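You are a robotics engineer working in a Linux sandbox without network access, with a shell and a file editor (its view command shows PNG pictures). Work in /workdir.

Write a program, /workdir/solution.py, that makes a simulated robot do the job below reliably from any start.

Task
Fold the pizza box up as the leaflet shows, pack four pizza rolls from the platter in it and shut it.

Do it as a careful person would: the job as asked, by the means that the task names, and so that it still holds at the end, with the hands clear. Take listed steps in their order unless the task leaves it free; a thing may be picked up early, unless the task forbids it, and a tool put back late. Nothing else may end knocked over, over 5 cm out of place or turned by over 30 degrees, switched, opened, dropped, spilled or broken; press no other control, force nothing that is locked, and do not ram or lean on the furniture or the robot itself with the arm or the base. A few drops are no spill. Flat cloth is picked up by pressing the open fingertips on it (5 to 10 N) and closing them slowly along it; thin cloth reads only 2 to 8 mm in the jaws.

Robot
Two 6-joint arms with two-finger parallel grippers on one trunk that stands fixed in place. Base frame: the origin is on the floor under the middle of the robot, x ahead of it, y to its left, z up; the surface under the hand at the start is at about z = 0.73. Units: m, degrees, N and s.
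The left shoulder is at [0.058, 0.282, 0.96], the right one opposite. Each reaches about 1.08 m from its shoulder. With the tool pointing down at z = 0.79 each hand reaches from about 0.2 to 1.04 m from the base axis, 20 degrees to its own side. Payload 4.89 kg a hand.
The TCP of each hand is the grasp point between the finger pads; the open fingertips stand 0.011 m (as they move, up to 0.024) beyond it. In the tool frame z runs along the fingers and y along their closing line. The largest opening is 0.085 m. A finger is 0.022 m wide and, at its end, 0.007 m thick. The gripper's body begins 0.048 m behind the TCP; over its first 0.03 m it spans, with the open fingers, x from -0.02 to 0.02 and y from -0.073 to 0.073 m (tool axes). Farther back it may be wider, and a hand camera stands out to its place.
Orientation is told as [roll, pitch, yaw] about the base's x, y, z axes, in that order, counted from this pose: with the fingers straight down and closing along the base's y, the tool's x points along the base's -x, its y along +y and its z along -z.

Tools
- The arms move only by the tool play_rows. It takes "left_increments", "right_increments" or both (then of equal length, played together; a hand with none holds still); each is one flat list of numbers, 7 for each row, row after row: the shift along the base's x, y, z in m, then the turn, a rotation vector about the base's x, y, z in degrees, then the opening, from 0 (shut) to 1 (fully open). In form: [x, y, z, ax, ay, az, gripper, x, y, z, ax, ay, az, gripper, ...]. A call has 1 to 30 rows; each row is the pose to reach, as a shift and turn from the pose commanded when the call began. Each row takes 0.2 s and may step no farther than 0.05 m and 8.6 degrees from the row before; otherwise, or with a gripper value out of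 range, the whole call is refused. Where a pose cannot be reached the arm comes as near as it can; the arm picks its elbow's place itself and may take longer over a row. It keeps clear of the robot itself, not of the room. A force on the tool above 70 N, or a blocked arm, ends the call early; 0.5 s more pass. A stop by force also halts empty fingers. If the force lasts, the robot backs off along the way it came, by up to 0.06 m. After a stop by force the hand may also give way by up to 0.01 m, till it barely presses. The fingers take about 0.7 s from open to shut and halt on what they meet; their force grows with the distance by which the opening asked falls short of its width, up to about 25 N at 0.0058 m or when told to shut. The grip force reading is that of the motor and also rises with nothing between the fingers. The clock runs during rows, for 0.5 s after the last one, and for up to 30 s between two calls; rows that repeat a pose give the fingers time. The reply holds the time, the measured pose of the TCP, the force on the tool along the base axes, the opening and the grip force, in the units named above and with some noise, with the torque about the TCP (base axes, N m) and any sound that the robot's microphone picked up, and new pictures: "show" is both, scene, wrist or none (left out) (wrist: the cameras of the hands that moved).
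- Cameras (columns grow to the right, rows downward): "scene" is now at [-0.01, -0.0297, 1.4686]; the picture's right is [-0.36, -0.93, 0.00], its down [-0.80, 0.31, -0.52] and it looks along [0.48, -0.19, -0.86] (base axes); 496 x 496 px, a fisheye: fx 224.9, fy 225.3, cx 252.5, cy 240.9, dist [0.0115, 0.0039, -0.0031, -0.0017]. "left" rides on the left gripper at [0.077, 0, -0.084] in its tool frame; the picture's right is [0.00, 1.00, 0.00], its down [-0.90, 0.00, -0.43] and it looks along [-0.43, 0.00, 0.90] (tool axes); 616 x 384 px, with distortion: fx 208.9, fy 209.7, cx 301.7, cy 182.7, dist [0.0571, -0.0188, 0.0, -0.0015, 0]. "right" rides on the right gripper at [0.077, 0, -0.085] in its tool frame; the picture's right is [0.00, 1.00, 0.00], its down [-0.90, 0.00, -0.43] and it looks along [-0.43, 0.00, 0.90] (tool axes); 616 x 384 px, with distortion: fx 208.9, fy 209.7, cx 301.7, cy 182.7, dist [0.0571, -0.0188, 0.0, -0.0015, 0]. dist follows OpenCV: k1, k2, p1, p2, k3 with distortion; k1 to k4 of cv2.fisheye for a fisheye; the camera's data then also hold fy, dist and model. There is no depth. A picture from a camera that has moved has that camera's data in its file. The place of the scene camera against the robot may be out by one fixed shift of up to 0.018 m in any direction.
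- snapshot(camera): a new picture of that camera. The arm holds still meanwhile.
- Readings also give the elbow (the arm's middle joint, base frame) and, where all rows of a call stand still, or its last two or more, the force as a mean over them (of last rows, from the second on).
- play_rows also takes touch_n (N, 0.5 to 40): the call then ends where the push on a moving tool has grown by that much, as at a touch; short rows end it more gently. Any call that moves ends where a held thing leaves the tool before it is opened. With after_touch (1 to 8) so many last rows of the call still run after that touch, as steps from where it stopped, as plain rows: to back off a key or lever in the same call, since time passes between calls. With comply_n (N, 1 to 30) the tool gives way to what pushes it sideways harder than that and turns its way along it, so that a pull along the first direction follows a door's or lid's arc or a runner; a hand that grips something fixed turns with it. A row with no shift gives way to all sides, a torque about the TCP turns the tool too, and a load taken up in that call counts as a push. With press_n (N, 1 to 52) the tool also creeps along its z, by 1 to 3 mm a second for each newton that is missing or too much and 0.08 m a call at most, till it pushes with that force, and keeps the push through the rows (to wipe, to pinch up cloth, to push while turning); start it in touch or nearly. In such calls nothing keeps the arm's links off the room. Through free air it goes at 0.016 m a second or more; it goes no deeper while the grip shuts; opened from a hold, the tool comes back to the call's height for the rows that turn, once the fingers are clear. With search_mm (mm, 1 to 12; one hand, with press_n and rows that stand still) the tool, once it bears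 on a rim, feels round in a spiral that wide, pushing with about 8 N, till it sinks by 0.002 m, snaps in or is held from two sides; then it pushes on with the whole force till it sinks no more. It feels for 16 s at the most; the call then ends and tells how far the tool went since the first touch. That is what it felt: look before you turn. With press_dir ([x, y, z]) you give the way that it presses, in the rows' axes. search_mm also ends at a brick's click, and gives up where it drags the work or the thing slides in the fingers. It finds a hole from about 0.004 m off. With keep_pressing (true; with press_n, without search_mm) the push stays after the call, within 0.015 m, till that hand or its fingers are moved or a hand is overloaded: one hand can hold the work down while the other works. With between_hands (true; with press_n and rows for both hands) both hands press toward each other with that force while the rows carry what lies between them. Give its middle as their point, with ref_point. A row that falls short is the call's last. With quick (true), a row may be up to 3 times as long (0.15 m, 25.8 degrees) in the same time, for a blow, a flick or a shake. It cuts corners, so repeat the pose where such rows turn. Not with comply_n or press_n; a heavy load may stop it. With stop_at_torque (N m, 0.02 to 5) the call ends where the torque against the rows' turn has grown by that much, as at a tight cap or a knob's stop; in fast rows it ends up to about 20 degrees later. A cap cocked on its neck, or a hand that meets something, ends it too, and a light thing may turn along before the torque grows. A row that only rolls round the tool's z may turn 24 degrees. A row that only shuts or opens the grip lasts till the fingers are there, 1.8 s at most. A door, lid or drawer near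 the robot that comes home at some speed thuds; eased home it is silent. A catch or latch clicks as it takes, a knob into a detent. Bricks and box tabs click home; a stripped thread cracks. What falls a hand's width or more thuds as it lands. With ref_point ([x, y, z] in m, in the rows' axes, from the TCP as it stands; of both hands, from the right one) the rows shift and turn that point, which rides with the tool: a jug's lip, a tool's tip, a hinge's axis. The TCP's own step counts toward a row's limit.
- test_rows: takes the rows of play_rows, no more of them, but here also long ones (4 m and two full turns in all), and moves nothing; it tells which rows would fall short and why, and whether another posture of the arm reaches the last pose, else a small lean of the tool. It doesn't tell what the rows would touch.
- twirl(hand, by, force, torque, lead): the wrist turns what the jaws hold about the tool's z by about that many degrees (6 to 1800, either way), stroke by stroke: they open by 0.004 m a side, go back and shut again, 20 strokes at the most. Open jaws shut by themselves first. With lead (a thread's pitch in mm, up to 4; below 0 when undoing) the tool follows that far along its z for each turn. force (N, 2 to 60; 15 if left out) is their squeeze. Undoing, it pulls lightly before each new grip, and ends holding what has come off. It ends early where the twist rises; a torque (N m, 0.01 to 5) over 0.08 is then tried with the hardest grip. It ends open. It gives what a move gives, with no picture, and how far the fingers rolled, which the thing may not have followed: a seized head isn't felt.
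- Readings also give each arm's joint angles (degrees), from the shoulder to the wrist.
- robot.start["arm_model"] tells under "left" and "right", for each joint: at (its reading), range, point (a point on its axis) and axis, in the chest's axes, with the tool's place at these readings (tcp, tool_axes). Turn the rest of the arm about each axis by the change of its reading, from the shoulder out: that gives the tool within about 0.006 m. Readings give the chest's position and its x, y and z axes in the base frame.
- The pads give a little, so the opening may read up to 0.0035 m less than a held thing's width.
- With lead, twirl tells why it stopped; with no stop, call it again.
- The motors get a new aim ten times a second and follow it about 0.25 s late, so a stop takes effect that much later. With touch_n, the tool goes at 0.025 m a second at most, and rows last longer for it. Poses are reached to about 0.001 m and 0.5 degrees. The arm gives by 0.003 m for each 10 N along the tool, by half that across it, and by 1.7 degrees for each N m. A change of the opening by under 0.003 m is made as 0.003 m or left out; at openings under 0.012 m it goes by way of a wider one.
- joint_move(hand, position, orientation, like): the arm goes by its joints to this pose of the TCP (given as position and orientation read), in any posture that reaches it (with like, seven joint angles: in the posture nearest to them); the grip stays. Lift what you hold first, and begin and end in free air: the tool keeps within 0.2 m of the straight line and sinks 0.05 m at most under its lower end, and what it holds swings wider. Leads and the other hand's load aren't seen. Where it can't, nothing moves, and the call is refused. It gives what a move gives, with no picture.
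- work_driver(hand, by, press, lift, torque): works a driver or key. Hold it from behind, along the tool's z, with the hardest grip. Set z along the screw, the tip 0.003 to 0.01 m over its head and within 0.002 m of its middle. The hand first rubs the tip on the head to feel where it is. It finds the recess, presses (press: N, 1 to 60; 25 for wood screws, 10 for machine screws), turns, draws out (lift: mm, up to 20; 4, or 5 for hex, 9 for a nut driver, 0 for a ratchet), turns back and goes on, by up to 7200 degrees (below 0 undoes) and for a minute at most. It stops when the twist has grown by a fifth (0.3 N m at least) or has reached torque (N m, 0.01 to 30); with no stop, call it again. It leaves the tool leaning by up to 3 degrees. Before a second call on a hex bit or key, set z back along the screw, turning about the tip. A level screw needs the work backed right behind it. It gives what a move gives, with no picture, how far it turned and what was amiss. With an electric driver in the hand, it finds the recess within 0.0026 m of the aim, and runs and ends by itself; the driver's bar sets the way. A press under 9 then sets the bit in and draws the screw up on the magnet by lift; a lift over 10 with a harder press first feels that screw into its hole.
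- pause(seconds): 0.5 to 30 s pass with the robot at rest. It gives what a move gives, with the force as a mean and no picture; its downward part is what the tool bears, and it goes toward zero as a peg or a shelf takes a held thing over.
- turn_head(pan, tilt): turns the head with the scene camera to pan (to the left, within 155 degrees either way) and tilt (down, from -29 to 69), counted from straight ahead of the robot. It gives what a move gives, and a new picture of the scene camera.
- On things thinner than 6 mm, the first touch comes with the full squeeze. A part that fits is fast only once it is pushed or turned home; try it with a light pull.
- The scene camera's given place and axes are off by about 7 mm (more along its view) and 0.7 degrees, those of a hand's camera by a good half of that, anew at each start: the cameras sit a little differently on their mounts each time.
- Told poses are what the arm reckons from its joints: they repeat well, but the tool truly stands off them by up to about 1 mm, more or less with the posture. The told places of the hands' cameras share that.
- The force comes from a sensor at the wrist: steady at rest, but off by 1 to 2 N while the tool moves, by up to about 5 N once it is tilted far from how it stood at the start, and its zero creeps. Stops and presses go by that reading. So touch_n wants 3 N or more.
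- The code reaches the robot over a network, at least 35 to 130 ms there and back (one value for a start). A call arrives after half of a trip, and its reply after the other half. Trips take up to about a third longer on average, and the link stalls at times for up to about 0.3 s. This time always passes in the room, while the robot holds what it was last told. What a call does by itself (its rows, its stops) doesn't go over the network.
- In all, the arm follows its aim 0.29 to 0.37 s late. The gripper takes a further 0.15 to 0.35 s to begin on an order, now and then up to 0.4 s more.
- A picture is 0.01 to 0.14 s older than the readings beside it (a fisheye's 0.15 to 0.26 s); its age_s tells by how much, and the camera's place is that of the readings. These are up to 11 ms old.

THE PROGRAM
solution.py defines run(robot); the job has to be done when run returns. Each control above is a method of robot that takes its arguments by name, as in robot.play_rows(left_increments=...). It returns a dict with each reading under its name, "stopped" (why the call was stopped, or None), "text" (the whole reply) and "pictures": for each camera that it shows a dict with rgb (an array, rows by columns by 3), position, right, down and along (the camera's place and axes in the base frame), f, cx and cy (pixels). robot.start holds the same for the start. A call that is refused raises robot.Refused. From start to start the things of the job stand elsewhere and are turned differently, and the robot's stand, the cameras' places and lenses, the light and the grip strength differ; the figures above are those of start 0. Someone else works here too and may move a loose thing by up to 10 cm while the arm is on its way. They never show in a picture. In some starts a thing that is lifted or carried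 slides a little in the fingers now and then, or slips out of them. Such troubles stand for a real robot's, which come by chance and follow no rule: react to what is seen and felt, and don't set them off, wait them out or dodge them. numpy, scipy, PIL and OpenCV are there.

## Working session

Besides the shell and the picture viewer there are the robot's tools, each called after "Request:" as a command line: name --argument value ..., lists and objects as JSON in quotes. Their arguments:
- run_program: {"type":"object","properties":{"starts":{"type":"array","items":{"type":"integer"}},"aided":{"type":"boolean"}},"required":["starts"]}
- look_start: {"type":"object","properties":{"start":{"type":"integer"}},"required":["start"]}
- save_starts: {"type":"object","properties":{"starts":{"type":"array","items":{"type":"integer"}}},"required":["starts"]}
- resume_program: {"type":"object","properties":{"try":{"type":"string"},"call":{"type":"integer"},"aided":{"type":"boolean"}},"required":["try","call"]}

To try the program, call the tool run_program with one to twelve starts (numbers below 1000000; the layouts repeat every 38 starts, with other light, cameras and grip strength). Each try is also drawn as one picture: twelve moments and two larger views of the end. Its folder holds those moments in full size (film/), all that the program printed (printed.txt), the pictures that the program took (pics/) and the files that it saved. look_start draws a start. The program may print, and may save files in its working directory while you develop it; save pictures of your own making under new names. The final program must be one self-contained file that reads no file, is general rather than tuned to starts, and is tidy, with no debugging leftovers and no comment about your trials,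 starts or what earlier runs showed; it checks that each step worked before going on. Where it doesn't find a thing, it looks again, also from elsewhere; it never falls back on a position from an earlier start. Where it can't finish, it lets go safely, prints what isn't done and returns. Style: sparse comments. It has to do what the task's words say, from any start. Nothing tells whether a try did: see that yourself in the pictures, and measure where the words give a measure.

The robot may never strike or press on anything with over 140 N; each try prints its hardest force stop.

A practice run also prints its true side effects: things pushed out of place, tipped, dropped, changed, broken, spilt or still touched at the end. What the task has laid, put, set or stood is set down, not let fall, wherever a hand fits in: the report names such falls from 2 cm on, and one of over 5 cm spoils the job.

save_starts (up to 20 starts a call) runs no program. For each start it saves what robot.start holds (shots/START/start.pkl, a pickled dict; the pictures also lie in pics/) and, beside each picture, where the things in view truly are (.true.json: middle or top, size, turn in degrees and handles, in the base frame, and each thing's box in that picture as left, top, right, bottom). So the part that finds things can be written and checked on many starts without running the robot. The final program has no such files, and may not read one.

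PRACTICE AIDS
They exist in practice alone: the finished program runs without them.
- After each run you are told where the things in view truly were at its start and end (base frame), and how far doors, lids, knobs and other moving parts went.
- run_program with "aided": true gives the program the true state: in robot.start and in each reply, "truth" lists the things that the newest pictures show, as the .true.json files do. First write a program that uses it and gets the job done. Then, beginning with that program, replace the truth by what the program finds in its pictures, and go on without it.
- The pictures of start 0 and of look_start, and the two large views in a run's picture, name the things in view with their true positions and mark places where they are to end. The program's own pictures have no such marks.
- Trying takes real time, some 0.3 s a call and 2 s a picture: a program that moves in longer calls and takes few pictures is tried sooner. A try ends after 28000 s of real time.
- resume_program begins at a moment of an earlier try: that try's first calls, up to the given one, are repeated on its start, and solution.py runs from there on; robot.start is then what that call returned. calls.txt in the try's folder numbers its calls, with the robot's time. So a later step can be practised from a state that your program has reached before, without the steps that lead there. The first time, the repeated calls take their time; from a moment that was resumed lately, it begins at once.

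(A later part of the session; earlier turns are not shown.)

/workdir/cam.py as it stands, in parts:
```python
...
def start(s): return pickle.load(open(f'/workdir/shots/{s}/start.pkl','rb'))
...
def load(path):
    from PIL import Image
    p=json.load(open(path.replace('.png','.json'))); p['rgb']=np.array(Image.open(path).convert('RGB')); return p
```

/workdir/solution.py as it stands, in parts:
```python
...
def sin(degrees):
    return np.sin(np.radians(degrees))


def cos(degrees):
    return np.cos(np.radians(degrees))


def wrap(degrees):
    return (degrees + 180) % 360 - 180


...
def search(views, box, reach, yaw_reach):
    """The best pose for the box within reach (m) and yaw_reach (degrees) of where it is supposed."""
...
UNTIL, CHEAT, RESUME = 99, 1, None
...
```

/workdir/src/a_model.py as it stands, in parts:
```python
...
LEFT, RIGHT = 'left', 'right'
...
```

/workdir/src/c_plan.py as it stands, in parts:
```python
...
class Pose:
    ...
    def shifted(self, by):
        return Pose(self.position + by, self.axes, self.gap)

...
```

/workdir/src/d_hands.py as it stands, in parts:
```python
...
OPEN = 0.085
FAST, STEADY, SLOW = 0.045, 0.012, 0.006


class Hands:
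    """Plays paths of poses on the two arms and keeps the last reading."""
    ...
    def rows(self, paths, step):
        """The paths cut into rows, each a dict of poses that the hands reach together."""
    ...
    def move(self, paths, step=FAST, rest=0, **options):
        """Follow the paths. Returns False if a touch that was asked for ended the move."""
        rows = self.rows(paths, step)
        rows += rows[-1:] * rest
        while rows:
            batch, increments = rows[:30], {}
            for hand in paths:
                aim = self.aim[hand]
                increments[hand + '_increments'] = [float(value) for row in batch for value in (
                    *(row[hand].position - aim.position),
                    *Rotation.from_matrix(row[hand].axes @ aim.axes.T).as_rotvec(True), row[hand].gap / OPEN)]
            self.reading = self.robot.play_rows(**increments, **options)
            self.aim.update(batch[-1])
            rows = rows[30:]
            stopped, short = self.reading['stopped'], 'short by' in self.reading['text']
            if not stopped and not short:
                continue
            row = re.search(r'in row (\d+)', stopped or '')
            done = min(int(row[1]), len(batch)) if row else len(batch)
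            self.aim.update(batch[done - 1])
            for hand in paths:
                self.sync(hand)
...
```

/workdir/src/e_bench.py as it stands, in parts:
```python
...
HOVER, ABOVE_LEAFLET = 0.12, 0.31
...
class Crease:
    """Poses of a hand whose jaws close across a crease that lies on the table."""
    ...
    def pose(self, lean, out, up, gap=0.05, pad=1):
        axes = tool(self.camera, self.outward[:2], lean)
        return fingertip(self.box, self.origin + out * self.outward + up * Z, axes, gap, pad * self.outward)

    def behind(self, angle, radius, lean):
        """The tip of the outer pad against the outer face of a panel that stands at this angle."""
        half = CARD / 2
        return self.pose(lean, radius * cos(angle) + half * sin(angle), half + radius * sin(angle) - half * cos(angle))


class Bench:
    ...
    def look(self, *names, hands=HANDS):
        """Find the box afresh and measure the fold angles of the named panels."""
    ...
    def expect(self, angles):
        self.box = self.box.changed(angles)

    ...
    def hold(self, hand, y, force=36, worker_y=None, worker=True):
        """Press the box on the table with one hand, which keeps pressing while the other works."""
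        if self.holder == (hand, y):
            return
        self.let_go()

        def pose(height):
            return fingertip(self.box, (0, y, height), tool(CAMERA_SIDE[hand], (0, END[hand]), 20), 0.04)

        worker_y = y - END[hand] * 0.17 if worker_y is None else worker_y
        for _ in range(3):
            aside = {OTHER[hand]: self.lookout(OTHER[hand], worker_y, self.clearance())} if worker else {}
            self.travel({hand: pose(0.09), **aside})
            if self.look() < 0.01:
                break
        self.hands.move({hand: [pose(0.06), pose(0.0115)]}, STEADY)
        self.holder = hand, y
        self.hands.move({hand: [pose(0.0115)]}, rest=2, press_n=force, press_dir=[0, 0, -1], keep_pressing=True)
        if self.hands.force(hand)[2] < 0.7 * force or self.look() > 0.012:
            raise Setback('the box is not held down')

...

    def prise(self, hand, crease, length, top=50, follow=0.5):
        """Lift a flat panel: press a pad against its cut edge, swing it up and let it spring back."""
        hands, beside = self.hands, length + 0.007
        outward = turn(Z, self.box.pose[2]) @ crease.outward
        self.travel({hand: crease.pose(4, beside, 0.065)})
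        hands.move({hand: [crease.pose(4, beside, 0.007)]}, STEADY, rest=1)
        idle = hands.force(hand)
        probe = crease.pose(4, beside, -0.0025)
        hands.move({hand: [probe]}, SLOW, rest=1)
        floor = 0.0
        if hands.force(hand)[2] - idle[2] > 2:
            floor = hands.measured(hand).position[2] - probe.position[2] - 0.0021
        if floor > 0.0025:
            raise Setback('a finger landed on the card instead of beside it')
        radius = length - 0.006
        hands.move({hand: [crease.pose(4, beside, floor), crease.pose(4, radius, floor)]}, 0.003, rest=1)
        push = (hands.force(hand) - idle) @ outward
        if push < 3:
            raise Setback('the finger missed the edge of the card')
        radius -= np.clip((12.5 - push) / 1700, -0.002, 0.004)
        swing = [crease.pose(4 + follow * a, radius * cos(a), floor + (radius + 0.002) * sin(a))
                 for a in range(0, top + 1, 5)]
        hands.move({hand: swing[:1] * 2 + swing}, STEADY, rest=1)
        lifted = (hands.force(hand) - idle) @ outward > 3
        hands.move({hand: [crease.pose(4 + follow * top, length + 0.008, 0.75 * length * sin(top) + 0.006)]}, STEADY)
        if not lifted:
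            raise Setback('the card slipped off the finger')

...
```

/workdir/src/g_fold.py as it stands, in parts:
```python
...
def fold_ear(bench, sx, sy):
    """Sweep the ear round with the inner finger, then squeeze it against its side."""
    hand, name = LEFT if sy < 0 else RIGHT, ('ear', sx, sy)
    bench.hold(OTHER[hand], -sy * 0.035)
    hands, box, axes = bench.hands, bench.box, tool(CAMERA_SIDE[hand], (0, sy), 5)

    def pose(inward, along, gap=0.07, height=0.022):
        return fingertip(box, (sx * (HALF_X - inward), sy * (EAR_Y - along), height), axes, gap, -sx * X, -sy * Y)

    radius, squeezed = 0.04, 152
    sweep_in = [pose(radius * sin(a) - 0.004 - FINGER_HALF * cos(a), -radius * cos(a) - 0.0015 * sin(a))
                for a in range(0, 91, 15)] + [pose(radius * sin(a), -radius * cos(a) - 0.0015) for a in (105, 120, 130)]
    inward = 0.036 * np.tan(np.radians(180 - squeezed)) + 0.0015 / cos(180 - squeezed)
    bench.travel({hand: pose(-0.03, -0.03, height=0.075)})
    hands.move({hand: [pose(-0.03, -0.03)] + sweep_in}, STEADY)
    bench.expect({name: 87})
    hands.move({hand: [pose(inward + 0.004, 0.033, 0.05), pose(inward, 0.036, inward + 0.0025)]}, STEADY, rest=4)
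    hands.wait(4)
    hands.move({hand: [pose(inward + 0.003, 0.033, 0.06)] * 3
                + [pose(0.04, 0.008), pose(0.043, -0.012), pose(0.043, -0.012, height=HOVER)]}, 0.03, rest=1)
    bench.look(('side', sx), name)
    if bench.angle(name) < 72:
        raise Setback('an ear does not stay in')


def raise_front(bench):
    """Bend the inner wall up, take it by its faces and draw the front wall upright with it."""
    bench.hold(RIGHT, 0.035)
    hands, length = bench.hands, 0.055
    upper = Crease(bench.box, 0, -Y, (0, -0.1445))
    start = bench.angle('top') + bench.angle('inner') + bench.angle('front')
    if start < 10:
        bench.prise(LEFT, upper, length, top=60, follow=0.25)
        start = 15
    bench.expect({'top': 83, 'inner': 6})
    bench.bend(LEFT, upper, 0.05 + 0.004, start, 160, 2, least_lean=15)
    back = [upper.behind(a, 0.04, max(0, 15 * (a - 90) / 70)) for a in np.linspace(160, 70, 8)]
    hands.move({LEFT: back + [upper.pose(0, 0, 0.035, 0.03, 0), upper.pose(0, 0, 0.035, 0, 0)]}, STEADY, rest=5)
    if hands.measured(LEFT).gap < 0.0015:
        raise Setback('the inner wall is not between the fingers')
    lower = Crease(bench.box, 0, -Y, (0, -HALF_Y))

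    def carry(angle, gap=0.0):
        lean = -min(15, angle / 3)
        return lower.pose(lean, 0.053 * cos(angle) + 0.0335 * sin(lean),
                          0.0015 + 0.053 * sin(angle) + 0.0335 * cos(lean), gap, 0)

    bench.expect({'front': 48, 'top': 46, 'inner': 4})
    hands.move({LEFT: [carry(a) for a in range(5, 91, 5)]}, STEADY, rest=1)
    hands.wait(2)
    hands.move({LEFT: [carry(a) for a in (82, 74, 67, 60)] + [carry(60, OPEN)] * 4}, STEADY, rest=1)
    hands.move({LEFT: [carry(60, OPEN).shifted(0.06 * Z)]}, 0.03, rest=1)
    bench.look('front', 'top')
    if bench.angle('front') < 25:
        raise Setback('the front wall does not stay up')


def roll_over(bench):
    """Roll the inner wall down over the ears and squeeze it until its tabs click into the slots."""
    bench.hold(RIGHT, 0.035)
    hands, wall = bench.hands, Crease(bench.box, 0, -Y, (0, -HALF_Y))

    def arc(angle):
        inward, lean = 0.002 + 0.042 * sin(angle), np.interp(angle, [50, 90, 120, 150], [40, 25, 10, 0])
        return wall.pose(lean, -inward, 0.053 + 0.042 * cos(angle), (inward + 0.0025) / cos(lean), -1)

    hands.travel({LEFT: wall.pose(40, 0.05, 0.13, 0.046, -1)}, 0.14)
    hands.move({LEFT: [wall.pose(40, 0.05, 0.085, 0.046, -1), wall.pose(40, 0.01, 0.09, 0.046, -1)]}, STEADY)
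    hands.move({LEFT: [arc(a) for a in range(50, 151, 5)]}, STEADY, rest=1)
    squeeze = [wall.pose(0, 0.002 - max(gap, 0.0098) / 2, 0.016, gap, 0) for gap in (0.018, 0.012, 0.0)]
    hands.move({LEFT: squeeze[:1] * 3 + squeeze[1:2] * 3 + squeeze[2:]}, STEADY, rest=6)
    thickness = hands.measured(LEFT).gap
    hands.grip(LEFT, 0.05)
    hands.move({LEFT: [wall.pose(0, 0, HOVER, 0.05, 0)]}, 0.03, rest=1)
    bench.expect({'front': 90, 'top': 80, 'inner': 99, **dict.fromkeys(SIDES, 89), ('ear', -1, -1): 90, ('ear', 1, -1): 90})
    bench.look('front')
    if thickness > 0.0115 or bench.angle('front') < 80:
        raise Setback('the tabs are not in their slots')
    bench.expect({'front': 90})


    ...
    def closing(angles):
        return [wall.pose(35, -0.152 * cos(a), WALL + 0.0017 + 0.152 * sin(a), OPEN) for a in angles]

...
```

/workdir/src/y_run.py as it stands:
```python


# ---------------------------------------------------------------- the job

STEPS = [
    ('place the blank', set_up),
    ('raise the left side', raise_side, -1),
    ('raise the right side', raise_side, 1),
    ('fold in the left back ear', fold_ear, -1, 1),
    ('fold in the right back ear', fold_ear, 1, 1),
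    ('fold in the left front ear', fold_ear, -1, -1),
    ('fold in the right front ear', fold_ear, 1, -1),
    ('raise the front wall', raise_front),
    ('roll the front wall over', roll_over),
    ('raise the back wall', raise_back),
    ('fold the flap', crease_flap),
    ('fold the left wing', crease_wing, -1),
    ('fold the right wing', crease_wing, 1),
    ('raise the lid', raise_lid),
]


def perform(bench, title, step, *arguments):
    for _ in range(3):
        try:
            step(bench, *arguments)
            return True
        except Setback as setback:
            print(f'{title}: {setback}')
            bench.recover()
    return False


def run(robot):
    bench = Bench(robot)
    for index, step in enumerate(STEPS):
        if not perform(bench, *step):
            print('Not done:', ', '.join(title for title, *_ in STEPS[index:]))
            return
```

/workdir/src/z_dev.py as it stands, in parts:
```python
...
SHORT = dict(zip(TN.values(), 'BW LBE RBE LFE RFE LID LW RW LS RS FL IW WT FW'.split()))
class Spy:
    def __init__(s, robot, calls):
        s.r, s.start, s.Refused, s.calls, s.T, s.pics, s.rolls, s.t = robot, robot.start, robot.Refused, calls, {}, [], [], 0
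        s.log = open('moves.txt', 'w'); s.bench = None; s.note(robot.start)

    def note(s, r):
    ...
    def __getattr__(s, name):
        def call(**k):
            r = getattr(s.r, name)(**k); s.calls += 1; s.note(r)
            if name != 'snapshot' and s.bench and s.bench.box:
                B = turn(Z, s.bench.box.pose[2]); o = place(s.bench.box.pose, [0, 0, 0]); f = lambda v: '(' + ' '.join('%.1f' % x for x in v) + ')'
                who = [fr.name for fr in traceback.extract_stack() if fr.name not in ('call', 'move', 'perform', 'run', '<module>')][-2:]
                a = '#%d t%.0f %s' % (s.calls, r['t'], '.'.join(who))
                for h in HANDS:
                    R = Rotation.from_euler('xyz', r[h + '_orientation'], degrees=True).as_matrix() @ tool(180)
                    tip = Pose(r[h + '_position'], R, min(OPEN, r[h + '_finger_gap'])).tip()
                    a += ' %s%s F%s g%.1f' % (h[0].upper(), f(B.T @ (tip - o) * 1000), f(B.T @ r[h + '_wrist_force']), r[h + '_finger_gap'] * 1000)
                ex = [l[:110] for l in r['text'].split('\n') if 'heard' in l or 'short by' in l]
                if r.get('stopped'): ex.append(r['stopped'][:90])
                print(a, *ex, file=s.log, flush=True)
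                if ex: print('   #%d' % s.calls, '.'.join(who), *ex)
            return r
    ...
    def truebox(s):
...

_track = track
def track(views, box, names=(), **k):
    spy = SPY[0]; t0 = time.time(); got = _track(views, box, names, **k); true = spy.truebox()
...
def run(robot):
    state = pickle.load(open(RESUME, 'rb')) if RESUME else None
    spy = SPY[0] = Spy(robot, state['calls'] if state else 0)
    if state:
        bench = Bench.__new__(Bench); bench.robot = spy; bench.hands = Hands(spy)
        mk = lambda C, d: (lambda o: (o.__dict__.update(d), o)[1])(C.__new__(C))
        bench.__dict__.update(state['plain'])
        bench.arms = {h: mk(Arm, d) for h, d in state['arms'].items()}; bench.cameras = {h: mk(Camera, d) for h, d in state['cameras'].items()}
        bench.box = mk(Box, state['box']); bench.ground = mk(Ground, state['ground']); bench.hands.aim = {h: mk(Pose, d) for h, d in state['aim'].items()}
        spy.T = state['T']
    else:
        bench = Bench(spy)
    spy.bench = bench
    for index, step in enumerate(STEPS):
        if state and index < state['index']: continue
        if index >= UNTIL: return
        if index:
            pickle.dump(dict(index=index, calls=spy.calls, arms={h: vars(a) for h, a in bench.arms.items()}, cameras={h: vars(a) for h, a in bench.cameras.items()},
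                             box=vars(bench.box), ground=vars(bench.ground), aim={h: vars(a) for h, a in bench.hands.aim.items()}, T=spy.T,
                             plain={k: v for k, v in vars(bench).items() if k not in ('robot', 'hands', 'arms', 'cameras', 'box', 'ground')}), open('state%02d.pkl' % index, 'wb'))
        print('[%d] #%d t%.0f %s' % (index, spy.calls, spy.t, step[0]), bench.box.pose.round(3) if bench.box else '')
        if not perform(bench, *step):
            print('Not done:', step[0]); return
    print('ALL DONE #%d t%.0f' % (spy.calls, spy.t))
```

View /workdir/tmp/a.png

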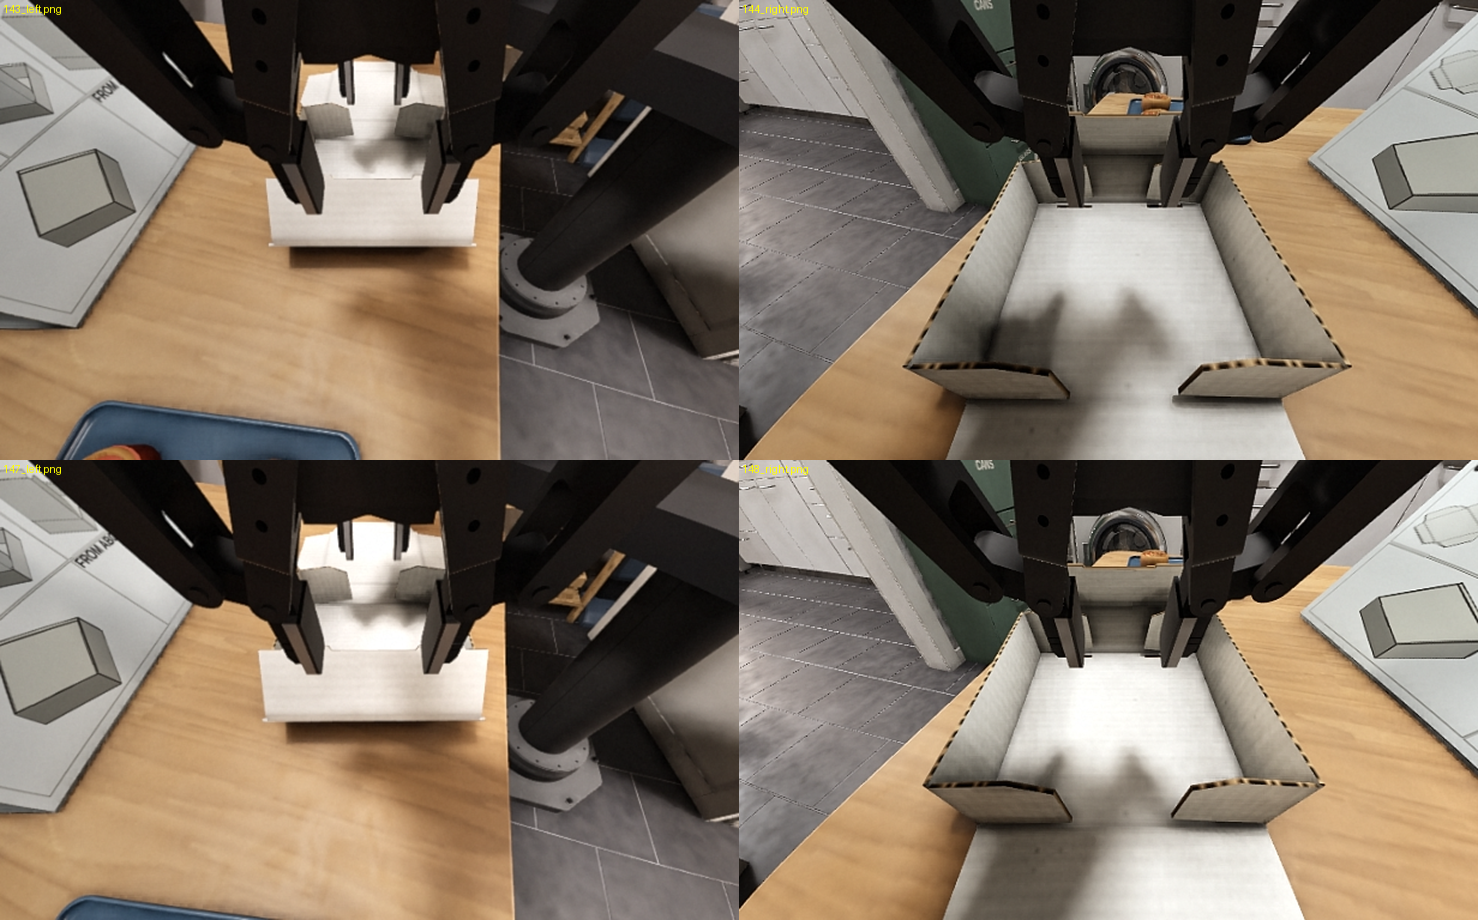

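View /workdir/tmp/b.png

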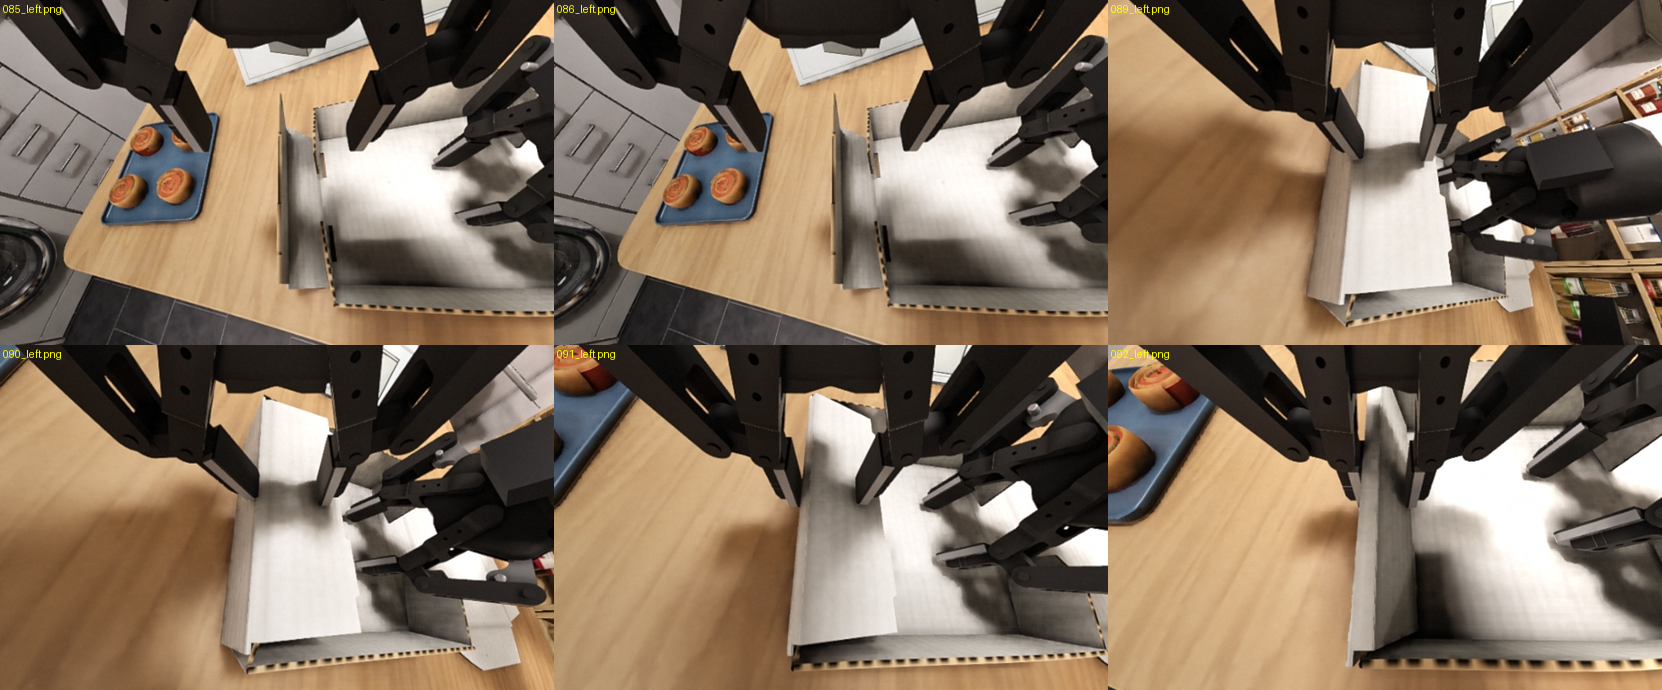

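```bash
cd /workdir
python3 - <<'EOF'
def sub(f,a,b,n=1):
    s=open(f).read(); assert s.count(a)>=1,(f,a); open(f,'w').write(s.replace(a,b))
open('/workdir/ed.py','w').write('''def sub(f,a,b):
    f='/workdir/src/'+f; s=open(f).read(); assert s.count(a)==1,(f,a,s.count(a)); open(f,'w').write(s.replace(a,b))
def redef(f,name,text):
    import re
    f='/workdir/src/'+f; s=open(f).read()
    m=re.search(r'^( *)(def|class) %s\\b'%name,s,re.M); ind=len(m[1]); lines=s[m.start():].split('\\n'); k=1
    while k<len(lines) and (not lines[k].strip() or len(lines[k])-len(lines[k].lstrip())>ind): k+=1
    while not lines[k-1].strip(): k-=1
    open(f,'w').write(s[:m.start()]+'\\n'.join([text.strip('\\n')]+lines[k:]))
''')
import sys; sys.path.insert(0,'/workdir')
from ed import *
sub('d_hands.py','FAST, STEADY, SLOW = 0.045, 0.012, 0.006','FAST, STEADY, SLOW = 0.045, 0.012, 0.006\nROWS_PER_CALL = 30')
sub('d_hands.py','batch, increments = rows[:30], {}','batch, increments = rows[:ROWS_PER_CALL], {}')
sub('d_hands.py','rows = rows[30:]','rows = rows[len(batch):]')
sub('z_dev.py',"""            r = getattr(s.r, name)(**k); s.calls += 1; s.note(r)
""","""            peek = name == 'play_rows' and peeking()
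            if peek: k['show'] = 'wrist'
            r = getattr(s.r, name)(**k); s.calls += 1; s.note(r)
""")
sub('z_dev.py',"""                print(a, *ex, file=s.log, flush=True)
                if ex: print""","""                if peek and s.truebox():
                    tb = s.truebox(); e = B.T @ [*(tb.pose - s.bench.box.pose)[:2], 0] * 1000
                    a += ' box(%.0f %.0f %.0f)' % (e[0], e[1], wrap(tb.pose[2] - s.bench.box.pose[2])) + ''.join(' %s=%.0f' % (SHORT[n], tb.angles[n]) for n in SHORT if abs(tb.angles[n] - s.seen.get(n, 0)) > 1)
                    s.seen.update({n: v for n, v in tb.angles.items() if abs(v - s.seen.get(n, 0)) > 1})
                print(a, *ex, file=s.log, flush=True)
                ex = [x for x in ex if 'held thing' not in x]
                if ex: print""")
sub('z_dev.py',"s.bench = None;","s.bench = None; s.seen = {};")
sub('z_dev.py',"""_track = track
""","""def peeking():
    names = [fr.name for fr in traceback.extract_stack()]
    return any(n in PEEK for n in names) and not any(n in names for n in ('travel', 'hold', 'let_go'))


_move = Hands.move
def move(s, *a, **k):
    global ROWS_PER_CALL
    ROWS_PER_CALL = PEEK_ROWS if peeking() else 30
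    return _move(s, *a, **k)
Hands.move = move


_track = track
""")
sub('z_dev.py',"not in ('call', 'move', 'perform', 'run', '<module>')","not in ('call', 'move', 'perform', 'run', '<module>', '_run_code', '_run_module_code', 'run_path', '_run_module_as_main')")
sub('z_dev.py',"""    for index, step in enumerate(STEPS):
        if state and""","""    global ATTEMPTS
    if ONCE: ATTEMPTS = 1
    for index, step in enumerate(STEPS):
        if state and""")
sub('y_run.py','for _ in range(3):','for _ in range(ATTEMPTS):')
sub('y_run.py','STEPS = [','ATTEMPTS = 3\nSTEPS = [')
sub('e_bench.py','top=50, follow=0.5):','top=50, follow=0.5, force=12.5):')
sub('e_bench.py','radius -= np.clip((12.5 - push) / 1700, -0.002, 0.004)','radius -= np.clip((force - push) / 1700, -0.002, 0.007)')
sub('g_fold.py',"""    hands.move({hand: [pose(inward + 0.003, 0.033, 0.06)] * 3
                + [pose(0.04, 0.008), pose(0.043, -0.012), pose(0.043, -0.012, height=HOVER)]}, 0.03, rest=1)
""","""    hands.move({hand: [pose(inward, -0.012, inward + 0.0025)]}, STEADY)
    hands.move({hand: [pose(inward, -0.012, 0.05, 0.07), pose(inward, -0.012, 0.05, HOVER)]}, rest=1)
""")
sub('g_fold.py',"""    hands, length = bench.hands, 0.055
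    upper = Crease(bench.box, 0, -Y, (0, -0.1445))""","""    hands, length = bench.hands, 0.05
    upper = Crease(bench.box, 0, -Y, (0, -0.1495))""")
sub('g_fold.py',"top=60, follow=0.25)","top=60, follow=0.25, force=19)")
sub('g_fold.py',"upper, 0.05 + 0.004, start, 160, 2, least_lean=15)","upper, length, start, 150, 2, least_lean=15)")
sub('g_fold.py',"upper.behind(a, 0.04, max(0, 15 * (a - 90) / 70)) for a in np.linspace(160, 70, 8)]","upper.behind(a, 0.036, max(0, 15 * (a - 90) / 60)) for a in np.linspace(150, 70, 8)]")
sub('g_fold.py',"[upper.pose(0, 0, 0.035, 0.03, 0), upper.pose(0, 0, 0.035, 0, 0)]","[upper.pose(0, 0, 0.03, 0.03, 0), upper.pose(0, 0, 0.03, 0, 0)]")
sub('g_fold.py',"""0.053 * cos(angle) + 0.0335 * sin(lean),
                          0.0015 + 0.053 * sin(angle) + 0.0335 * cos(lean), gap, 0)""","""0.058 * cos(angle) + 0.0285 * sin(lean),
                          0.0015 + 0.058 * sin(angle) + 0.0285 * cos(lean), gap, 0)""")
EOF
cat > build.sh <<'EOF'
#!/bin/bash
# [PEEK=fn,fn ROWS=5 ONCE=1] build.sh final | build.sh dev [until] [cheat] [runNo stage]
cd /workdir
cat src/[a-y]_*.py > solution.py
if [ "$1" = dev ]; then
  R=None; if [ -n "$4" ]; then R="'$(ls -d /workdir/runs/$4_* | grep "start${S}" | head -1)/state$(printf %02d $5).pkl'"; python3 -c "
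import pickle;print('resume',$R,'call',pickle.load(open($R,'rb'))['calls'])"; fi
  printf "\nUNTIL, CHEAT, RESUME, PEEK, PEEK_ROWS, ONCE = ${2:-99}, ${3:-0}, $R, '$PEEK'.split(','), ${ROWS:-30}, ${ONCE:-0}\n" >> solution.py
  cat src/z_dev.py >> solution.py
fi
python3 -m py_compile solution.py && wc -l solution.py
EOF
PEEK=raise_front ROWS=8 ONCE=1 ./build.sh dev 8 1 034 7
```

```text
resume /workdir/runs/034_start25/state07.pkl call 91
1278 solution.py
```

Request:
resume_program --try "034_start25" --call 91 --aided true

```text
start 25: the program ran to its end; ended at 224 s after 22 calls; force stops 0; side effects: pizza box is still touched; picture: runs/035_start25/film.png
truly, at the start (base frame, m): pizza box middle [0.645, -0.137, 0.731], turned 144.0 degrees; pizza roll middle [0.817, 0.108, 0.745], turned 124.0 degrees; pizza box inside top [0.644, -0.138, 0.733], turned 144.0 degrees; pizza roll middle [0.866, 0.176, 0.745], turned 54.0 degrees; pizza roll middle [0.941, 0.122, 0.745], turned -166.0 degrees; pizza roll middle [0.892, 0.054, 0.745], turned -96.0 degrees; pizza box back wall middle [0.576, -0.231, 0.731], turned to -0.0 degrees (shut 90.0, open 0.0); pizza box left back ear middle [0.667, -0.297, 0.731], turned to 0.0 degrees (shut 90.0, open 0.0); pizza box lid middle [0.51, -0.322, 0.731], turned to 0.0 degrees (shut 90.0, open 0.0); pizza box left lid wing middle [0.59, -0.385, 0.731], turned to 0.0 degrees (shut 90.0, open 0.0); pizza box left side middle [0.736, -0.203, 0.731], turned to 0.0 degrees (shut 90.0, open 0.0); pizza box right back ear middle [0.486, -0.165, 0.731], turned to 0.0 degrees (shut 90.0, open 0.0); pizza box right lid wing middle [0.426, -0.264, 0.731], turned to 0.0 degrees (shut 90.0, open 0.0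); pizza box right side middle [0.555, -0.07, 0.731], turned to 0.0 degrees (shut 90.0, open 0.0); pizza box lid flap middle [0.446, -0.408, 0.731], turned to 0.0 degrees (shut 90.0, open 0.0); pizza box leaflet middle [0.91, -0.307, 0.863], turned -118.0 degrees
truly, at the end (base frame, m): pizza box middle [0.634, -0.099, 0.731], turned 151.0 degrees; pizza roll middle [0.817, 0.108, 0.745], turned 124.0 degrees; pizza box inside top [0.633, -0.1, 0.733], turned 151.0 degrees; pizza roll middle [0.866, 0.176, 0.745], turned 54.0 degrees; pizza roll middle [0.941, 0.122, 0.745], turned -166.0 degrees; pizza roll middle [0.892, 0.054, 0.745], turned -96.0 degrees; pizza box left back ear middle [0.645, -0.206, 0.761], turned to 89.5 degrees (shut 90.0, open 0.0); pizza box right back ear middle [0.536, -0.147, 0.761], turned to 87.6 degrees (shut 90.0, open 0.0); pizza box back wall middle [0.577, -0.201, 0.731], turned to 0.0 degrees (shut 90.0, open 0.0); pizza box inner wall middle [0.696, 0.013, 0.799], turned to 49.0 degrees (shut 90.0, open 0.0); pizza box left side middle [0.713, -0.143, 0.757], turned to 81.9 degrees (shut 90.0, open 0.0); pizza box right side middle [0.555, -0.055, 0.757], turned to 81.9 degrees (shut 90.0, open 0.0); pizza box wall top middle [0.696, 0.013, 0.772], turned to -0.4 degrees (shut 90.0, open 0.0); pizza box front wall middle [0.687, -0.004, 0.75], turned to 47.4 degrees (shut 90.0, open 0.0); pizza box right front ear middle [0.623, 0.008, 0.761], turned to 89.0 degrees (shut 90.0, open 0.0); pizza box left front ear middle [0.73, -0.052, 0.761], turned to 90.8 degrees (shut 90.0, open 0.0)
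truly, parts that move: pizza box back wall turns from 90 (shut) to 0 (open) degrees: -0 at the start, -0 to -0 on the way, 0 at the end; pizza box left back ear turns from 90 (shut) to 0 (open) degrees: 0 at the start, -27.9 to 151.4 on the way, 89.5 at the end; pizza box lid turns from 90 (shut) to 0 (open) degrees: 0 at the start, 0 to 0 on the way, -0 at the end; pizza box left lid wing turns from 90 (shut) to 0 (open) degrees: 0 at the start, 0 to 0 on the way, 0 at the end; pizza box left side turns from 90 (shut) to 0 (open) degrees: 0 at the start, 0 to 146.8 on the way, 81.9 at the end; pizza box right back ear turns from 90 (shut) to 0 (open) degrees: 0 at the start, -27.9 to 149.8 on the way, 87.6 at the end; pizza box right lid wing turns from 90 (shut) to 0 (open) degrees: 0 at the start, 0 to 0 on the way, 0 at the end; pizza box right side turns from 90 (shut) to 0 (open) degrees: 0 at the start, 0 to 146.6 on the way, 81.9 at the end
[7] #91 t179 raise the front wall [  0.633  -0.099 150.778]
  #113 t224 raise_front 87/156 err -1.1 0.5 0.1 IW=4/49 WT=78/-0 FW=50/47 BAD 0.7s
```

```bash
cd /workdir && cat > mv.sh <<'EOF'
#!/bin/bash
# mv.sh [L|R|B] [from] [to] [run]: moves of the last run
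d=$(ls -d /workdir/runs/${4}* | tail -1)
awk -v a=${2:-0} -v b=${3:-9999} '{n=substr($1,2)+0} n>=a&&n<=b' $d/moves.txt | sed -E 's/ stopped in row ([0-9]+).*held thing.*/ HT\1/; s/^(#[0-9]+ t[0-9]+) [a-z_]+\./\1 /' | { if [ "$1" = L ]; then sed -E 's/ R\([^)]*\) F\([^)]*\) g[0-9.]+//'; elif [ "$1" = R ]; then sed -E 's/ L\([^)]*\) F\([^)]*\) g[0-9.]+//'; else cat; fi; }
EOF
chmod +x mv.sh; ./mv.sh L
```

```text
#92 t183 travel L(0.1 -181.0 66.6) F(-0.1 0.0 0.1) g50.0
#93 t185 prise L(0.3 -181.9 9.1) F(-0.2 0.1 0.3) g50.0 box(0 0 0) LBE=90 RBE=88 LFE=91 RFE=89 LS=82 RS=82
#94 t186 prise L(-0.2 -182.3 2.3) F(0.7 0.3 5.8) g50.0 box(0 0 0)
#95 t189 prise L(0.1 -172.3 3.1) F(-0.8 -9.0 0.1) g51.2 box(0 0 0)
#96 t191 prise L(-0.3 -166.9 25.0) F(-0.2 -15.9 3.6) g52.4 box(-0 0 0) IW=12 WT=11
#97 t194 prise L(-0.5 -150.9 50.4) F(3.1 -12.8 11.5) g51.6 box(-0 0 0) IW=45
#98 t195 prise L(-0.0 -183.9 46.3) F(-0.3 -0.4 0.1) g50.0 box(-0 0 0) IW=19 WT=0
#99 t198 bend L(0.0 -153.9 42.0) F(-1.0 -3.1 -0.3) g50.4 box(-0 0 0) IW=31 WT=6 FW=7
#100 t200 bend L(0.3 -110.5 40.9) F(0.7 -4.9 1.1) g50.4 box(-0 0 0) IW=98 WT=13 FW=9
#101 t202 bend L(-0.1 -96.6 28.2) F(0.1 -3.6 1.4) g50.4 box(-0 0 0) IW=138 WT=11 FW=3
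#102 t204 wait L(-0.0 -96.5 28.1) F(-0.1 -3.3 1.3) g50.4
#103 t207 raise_front L(-0.3 -138.4 35.2) F(0.1 0.6 0.1) g50.0 box(-0 0 0) IW=78 WT=1 FW=1
#104 t210 raise_front L(-0.3 -149.2 30.3) F(0.3 2.8 0.2) g2.8 box(-0 0 0) IW=86
#105 t212 raise_front L(0.1 -129.4 65.4) F(1.3 1.5 -5.4) g2.8 box(-0 0 0) IW=62 FW=40
#106 t214 raise_front L(-0.1 -95.7 85.0) F(-1.9 -1.7 -6.1) g2.8 box(-0 0 0) IW=29 WT=-2 FW=78
#107 t216 raise_front L(-0.0 -85.0 86.0) F(-1.2 -2.1 -1.4) g2.8 box(-0 0 0) IW=19 FW=89
#108 t218 wait L(-0.0 -85.1 86.2) F(-2.7 -1.9 -2.1) g2.8
#109 t221 raise_front L(0.5 -113.4 79.4) F(0.5 1.1 0.5) g85.2 box(-0 0 0) IW=49 WT=-0 FW=47
#110 t222 raise_front L(0.4 -113.4 79.4) F(0.6 1.4 0.6) g85.2 box(-0 0 0)
#111 t224 raise_front L(0.5 -113.4 139.7) F(0.3 1.0 -0.1) g85.2 box(-0 0 0)
```

```bash
cd /workdir && python3 - <<'EOF'
from ed import *
sub('g_fold.py',"""    bench.expect({'top': 83, 'inner': 6})""","""    bench.expect({'inner': 80})""")
sub('g_fold.py',"""{'front': 48, 'top': 46, 'inner': 4}""","""{'front': 47, 'inner': 49}""")
sub('g_fold.py',"""bench.look('front', 'top')""","""bench.look('front', 'inner')""")
sub('g_fold.py',"""0.002 + 0.042 * sin(angle), np.interp""","""0.002 + 0.042 * sin(angle), np.interp""")
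sub('g_fold.py',"""0.053 + 0.042 * cos(angle), (inward""","""0.06 + 0.042 * cos(angle), (inward""")
sub('g_fold.py',"""    hands.move({LEFT: [wall.pose(40, 0.05, 0.085, 0.046, -1), wall.pose(40, 0.01, 0.09, 0.046, -1)]}, STEADY)
    hands.move({LEFT: [arc(a) for a in range(50, 151, 5)]}, STEADY, rest=1)
    squeeze = [wall.pose(0, 0.002 - max(gap, 0.0098) / 2, 0.016, gap, 0) for gap in (0.018, 0.012, 0.0)]
    hands.move({LEFT: squeeze[:1] * 3 + squeeze[1:2] * 3 + squeeze[2:]}, STEADY, rest=6)
""","""    hands.move({LEFT: [wall.pose(40, 0.05, 0.085, 0.046, -1), wall.pose(40, 0.01, 0.09, 0.046, -1)]}, STEADY)
    hands.move({LEFT: [arc(a) for a in range(50, 151, 5)]}, STEADY, rest=3)
    squeeze = [wall.pose(0, 0.002 - max(gap, 0.0098) / 2, 0.02, gap, 0) for gap in (0.018, 0.012, 0.0)]
    hands.move({LEFT: squeeze[:1] * 3 + squeeze[1:2] * 3 + squeeze[2:]}, STEADY, rest=5)
    hands.move({LEFT: [squeeze[-1].shifted(-0.012 * Z)]}, 0.003, rest=2)
""")
import pickle
s=pickle.load(open('/workdir/runs/035_start25/state07.pkl','rb'))
print(s.keys())
EOF
ls runs/035_start25/*.pkl; python3 - <<'EOF'
import sys; sys.path.insert(0,'/workdir')
from ed import *
sub('z_dev.py',"        if index >= UNTIL: return\n","")
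sub('z_dev.py',"        print('[%d] #%d","        if index >= UNTIL: return\n        print('[%d] #%d")
EOF
PEEK=roll_over ROWS=5 ONCE=1 ./build.sh dev 9 1 034 7
```

```text
dict_keys(['index', 'calls', 'arms', 'cameras', 'box', 'ground', 'aim', 'T', 'plain'])
runs/035_start25/look113.pkl
runs/035_start25/state07.pkl
resume /workdir/runs/034_start25/state07.pkl call 91
1279 solution.py
```

Request:
resume_program --try "034_start25" --call 91 --aided true

```text
start 25: the program ran to its end; ended at 256 s after 35 calls; force stops 0; side effects: none; picture: runs/036_start25/film.png
truly, at the start (base frame, m): pizza box middle [0.645, -0.137, 0.731], turned 144.0 degrees; pizza roll middle [0.817, 0.108, 0.745], turned 124.0 degrees; pizza box inside top [0.644, -0.138, 0.733], turned 144.0 degrees; pizza roll middle [0.866, 0.176, 0.745], turned 54.0 degrees; pizza roll middle [0.941, 0.122, 0.745], turned -166.0 degrees; pizza roll middle [0.892, 0.054, 0.745], turned -96.0 degrees; pizza box back wall middle [0.576, -0.231, 0.731], turned to -0.0 degrees (shut 90.0, open 0.0); pizza box left back ear middle [0.667, -0.297, 0.731], turned to 0.0 degrees (shut 90.0, open 0.0); pizza box lid middle [0.51, -0.322, 0.731], turned to 0.0 degrees (shut 90.0, open 0.0); pizza box left lid wing middle [0.59, -0.385, 0.731], turned to 0.0 degrees (shut 90.0, open 0.0); pizza box left side middle [0.736, -0.203, 0.731], turned to 0.0 degrees (shut 90.0, open 0.0); pizza box right back ear middle [0.486, -0.165, 0.731], turned to 0.0 degrees (shut 90.0, open 0.0); pizza box right lid wing middle [0.426, -0.264, 0.731], turned to 0.0 degrees (shut 90.0, open 0.0); pizza box right side middle [0.555, -0.07, 0.731], turned to 0.0 degrees (shut 90.0, open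 0.0); pizza box lid flap middle [0.446, -0.408, 0.731], turned to 0.0 degrees (shut 90.0, open 0.0); pizza box leaflet middle [0.91, -0.307, 0.863], turned -118.0 degrees
truly, at the end (base frame, m): pizza box middle [0.633, -0.1, 0.732], turned 151.0 degrees; pizza roll middle [0.817, 0.108, 0.745], turned 124.0 degrees; pizza box inside top [0.632, -0.101, 0.733], turned 151.0 degrees; pizza roll middle [0.866, 0.176, 0.745], turned 54.0 degrees; pizza roll middle [0.941, 0.122, 0.745], turned -166.0 degrees; pizza roll middle [0.892, 0.054, 0.745], turned -96.0 degrees; pizza box inner wall middle [0.683, -0.01, 0.791], turned to 66.3 degrees (shut 90.0, open 0.0); pizza box wall top middle [0.693, 0.008, 0.775], turned to 32.0 degrees (shut 90.0, open 0.0); pizza box front wall middle [0.685, -0.006, 0.752], turned to 52.0 degrees (shut 90.0, open 0.0); pizza box right back ear middle [0.538, -0.149, 0.759], turned to 87.5 degrees (shut 90.0, open 0.0); pizza box left back ear middle [0.642, -0.206, 0.758], turned to 89.4 degrees (shut 90.0, open 0.0); pizza box left front ear middle [0.728, -0.05, 0.759], turned to 88.2 degrees (shut 90.0, open 0.0); pizza box right front ear middle [0.625, 0.007, 0.759], turned to 88.2 degrees (shut 90.0, open 0.0); pizza box back wall middle [0.576, -0.202, 0.731], turned to -0.0 degrees (shut 90.0, open 0.0); pizza box lid middle [0.522, -0.3, 0.731], turned to -0.0 degrees (shut 90.0, open 0.0); pizza box left lid wing middle [0.61, -0.352, 0.732], turned to 0.0 degrees (shut 90.0, open 0.0)
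truly, parts that move: pizza box back wall turns from 90 (shut) to 0 (open) degrees: -0 at the start, -0 to -0 on the way, -0 at the end; pizza box left back ear turns from 90 (shut) to 0 (open) degrees: 0 at the start, 0 to 89.5 on the way, 89.4 at the end; pizza box lid turns from 90 (shut) to 0 (open) degrees: 0 at the start, 0 to 0 on the way, -0 at the end; pizza box left lid wing turns from 90 (shut) to 0 (open) degrees: 0 at the start, 0 to 0 on the way, 0 at the end; pizza box left side turns from 90 (shut) to 0 (open) degrees: 0 at the start, 0 to 87.8 on the way, 86.9 at the end; pizza box right back ear turns from 90 (shut) to 0 (open) degrees: 0 at the start, 0 to 87.6 on the way, 87.5 at the end; pizza box right lid wing turns from 90 (shut) to 0 (open) degrees: 0 at the start, 0 to 0 on the way, 0 at the end; pizza box right side turns from 90 (shut) to 0 (open) degrees: 0 at the start, 0 to 87.8 on the way, 86.8 at the end
[7] #91 t179 raise the front wall [  0.633  -0.099 150.778]
  #106 t218 raise_front 115/189 err -1.1 -0.1 0.1 IW=62/51 FW=45/47 BAD 0.6s
[8] #106 t218 roll the front wall over [  0.634  -0.1   150.914]
  #124 t248 roll_over LOST IW=99/66 WT=80/32 FW=90/52 BAD 0.9s
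roll the front wall over: the tabs are not in their slots
Not done: roll the front wall over
```

```bash
cd /workdir && ./mv.sh L 104
```

```text
#104 t218 raise_front L(-0.1 -113.3 139.3) F(0.2 0.8 -0.3) g85.2
#107 t221 travel L(0.3 -159.8 115.6) F(-0.3 -0.2 -0.1) g46.4
#108 t223 roll_over L(-0.5 -149.2 71.3) F(-0.5 -0.7 -0.3) g46.4 box(-0 -0 0) LBE=89 RBE=88 LFE=91 RFE=89 LS=82 RS=82 IW=51 FW=47
#109 t224 roll_over L(-0.1 -118.6 75.0) F(-0.6 -1.0 -0.1) g46.0 box(-0 -0 0) IW=61 WT=1 FW=60
#110 t226 roll_over L(-0.6 -75.1 70.0) F(-0.5 -2.7 1.5) g50.0 box(-0 -0 0) RFE=91 IW=59 FW=90
#111 t228 roll_over L(-0.4 -71.0 55.0) F(0.2 -1.2 1.1) g52.4 box(-0 -0 0) RFE=89 IW=80 WT=3 FW=88
#112 t230 roll_over L(-0.6 -71.3 42.3) F(0.4 -1.0 1.6) g47.2 box(-0 -0 0) IW=100 WT=6
#113 t232 roll_over L(-0.6 -73.7 35.4) F(2.9 1.3 9.7) g38.0 box(-0 -0 0) LFE=90 IW=112 WT=10 FW=90
#114 t234 roll_over L(-0.8 -78.2 31.4) F(3.5 4.8 16.0) g30.0 box(-0 -0 0) LS=84 RS=84 IW=116 WT=21
#115 t235 roll_over L(-0.9 -79.6 28.9) F(2.5 2.3 11.1) g28.0 box(-0 -0 0) IW=117 WT=25
#116 t237 roll_over L(-0.7 -84.1 24.5) F(1.9 6.1 9.5) g18.4 box(-0 -0 0) LS=86 RS=86 IW=123 WT=38
#117 t239 roll_over L(-0.9 -88.5 21.6) F(-0.4 -0.8 4.1) g9.2 box(-0 -0 0) WT=56
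#118 t240 roll_over L(-0.9 -88.6 21.5) F(-0.2 -1.1 4.3) g9.2 box(-0 -0 0) LS=88 RS=88 IW=122 WT=58
#119 t242 roll_over L(-0.9 -88.5 21.4) F(7.2 -1.4 26.8) g9.2 box(-1 -0 0) WT=59
#120 t243 roll_over L(-0.9 -88.5 21.2) F(7.9 -1.6 27.8) g9.2 box(-1 -0 0) IW=120
#121 t246 grip L(-0.8 -88.2 24.8) F(-0.5 1.2 0.8) g50.0 box(-1 -0 0) IW=100 WT=45 FW=87
#122 t248 roll_over L(0.4 -91.0 119.8) F(-0.1 0.5 -0.2) g50.0 box(-1 -0 0) LFE=88 IW=66 WT=32 FW=52
#125 t250 let_go L(0.1 -90.7 119.0) F(-0.2 0.5 -0.1) g50.0 HT5
#126 t256 travel L(1.3 -140.2 170.8) F(-0.3 0.1 -0.3) g50.0
```

```bash
cd /workdir
python3 - <<'EOF'
from ed import *
sub('g_fold.py',"""    squeeze = [wall.pose(0, 0.002 - max(gap, 0.0098) / 2, 0.02, gap, 0) for gap in (0.018, 0.012, 0.0)]
    hands.move({LEFT: squeeze[:1] * 3 + squeeze[1:2] * 3 + squeeze[2:]}, STEADY, rest=5)
    hands.move({LEFT: [squeeze[-1].shifted(-0.012 * Z)]}, 0.003, rest=2)
""","""
    def squeeze(height, gap, lean=0):
        return wall.pose(lean, 0.0015, height, gap, 1) if gap > 0.0098 else wall.pose(lean, -0.0034, height, gap, 0)

    hands.move({LEFT: [squeeze(0.024, 0.016)] * 3 + [squeeze(0.024, 0.0)]}, STEADY, rest=6)
    hands.move({LEFT: [squeeze(0.024, 0.02)] * 5}, STEADY)
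    hands.move({LEFT: [squeeze(0.034, 0.02)]}, STEADY)
    hands.move({LEFT: [squeeze(z, g) for z, g in zip(np.linspace(0.034, 0.008, 15), np.repeat([0.016, 0.013, 0.0095], 5))]}, STEADY)
    hands.move({LEFT: [squeeze(0.008, 0.0)]}, STEADY, rest=4)
""")
EOF
PEEK=roll_over ROWS=5 ONCE=1 ./build.sh dev 9 1 036 8
```

```text
resume /workdir/runs/036_start25/state08.pkl call 106
1285 solution.py
```

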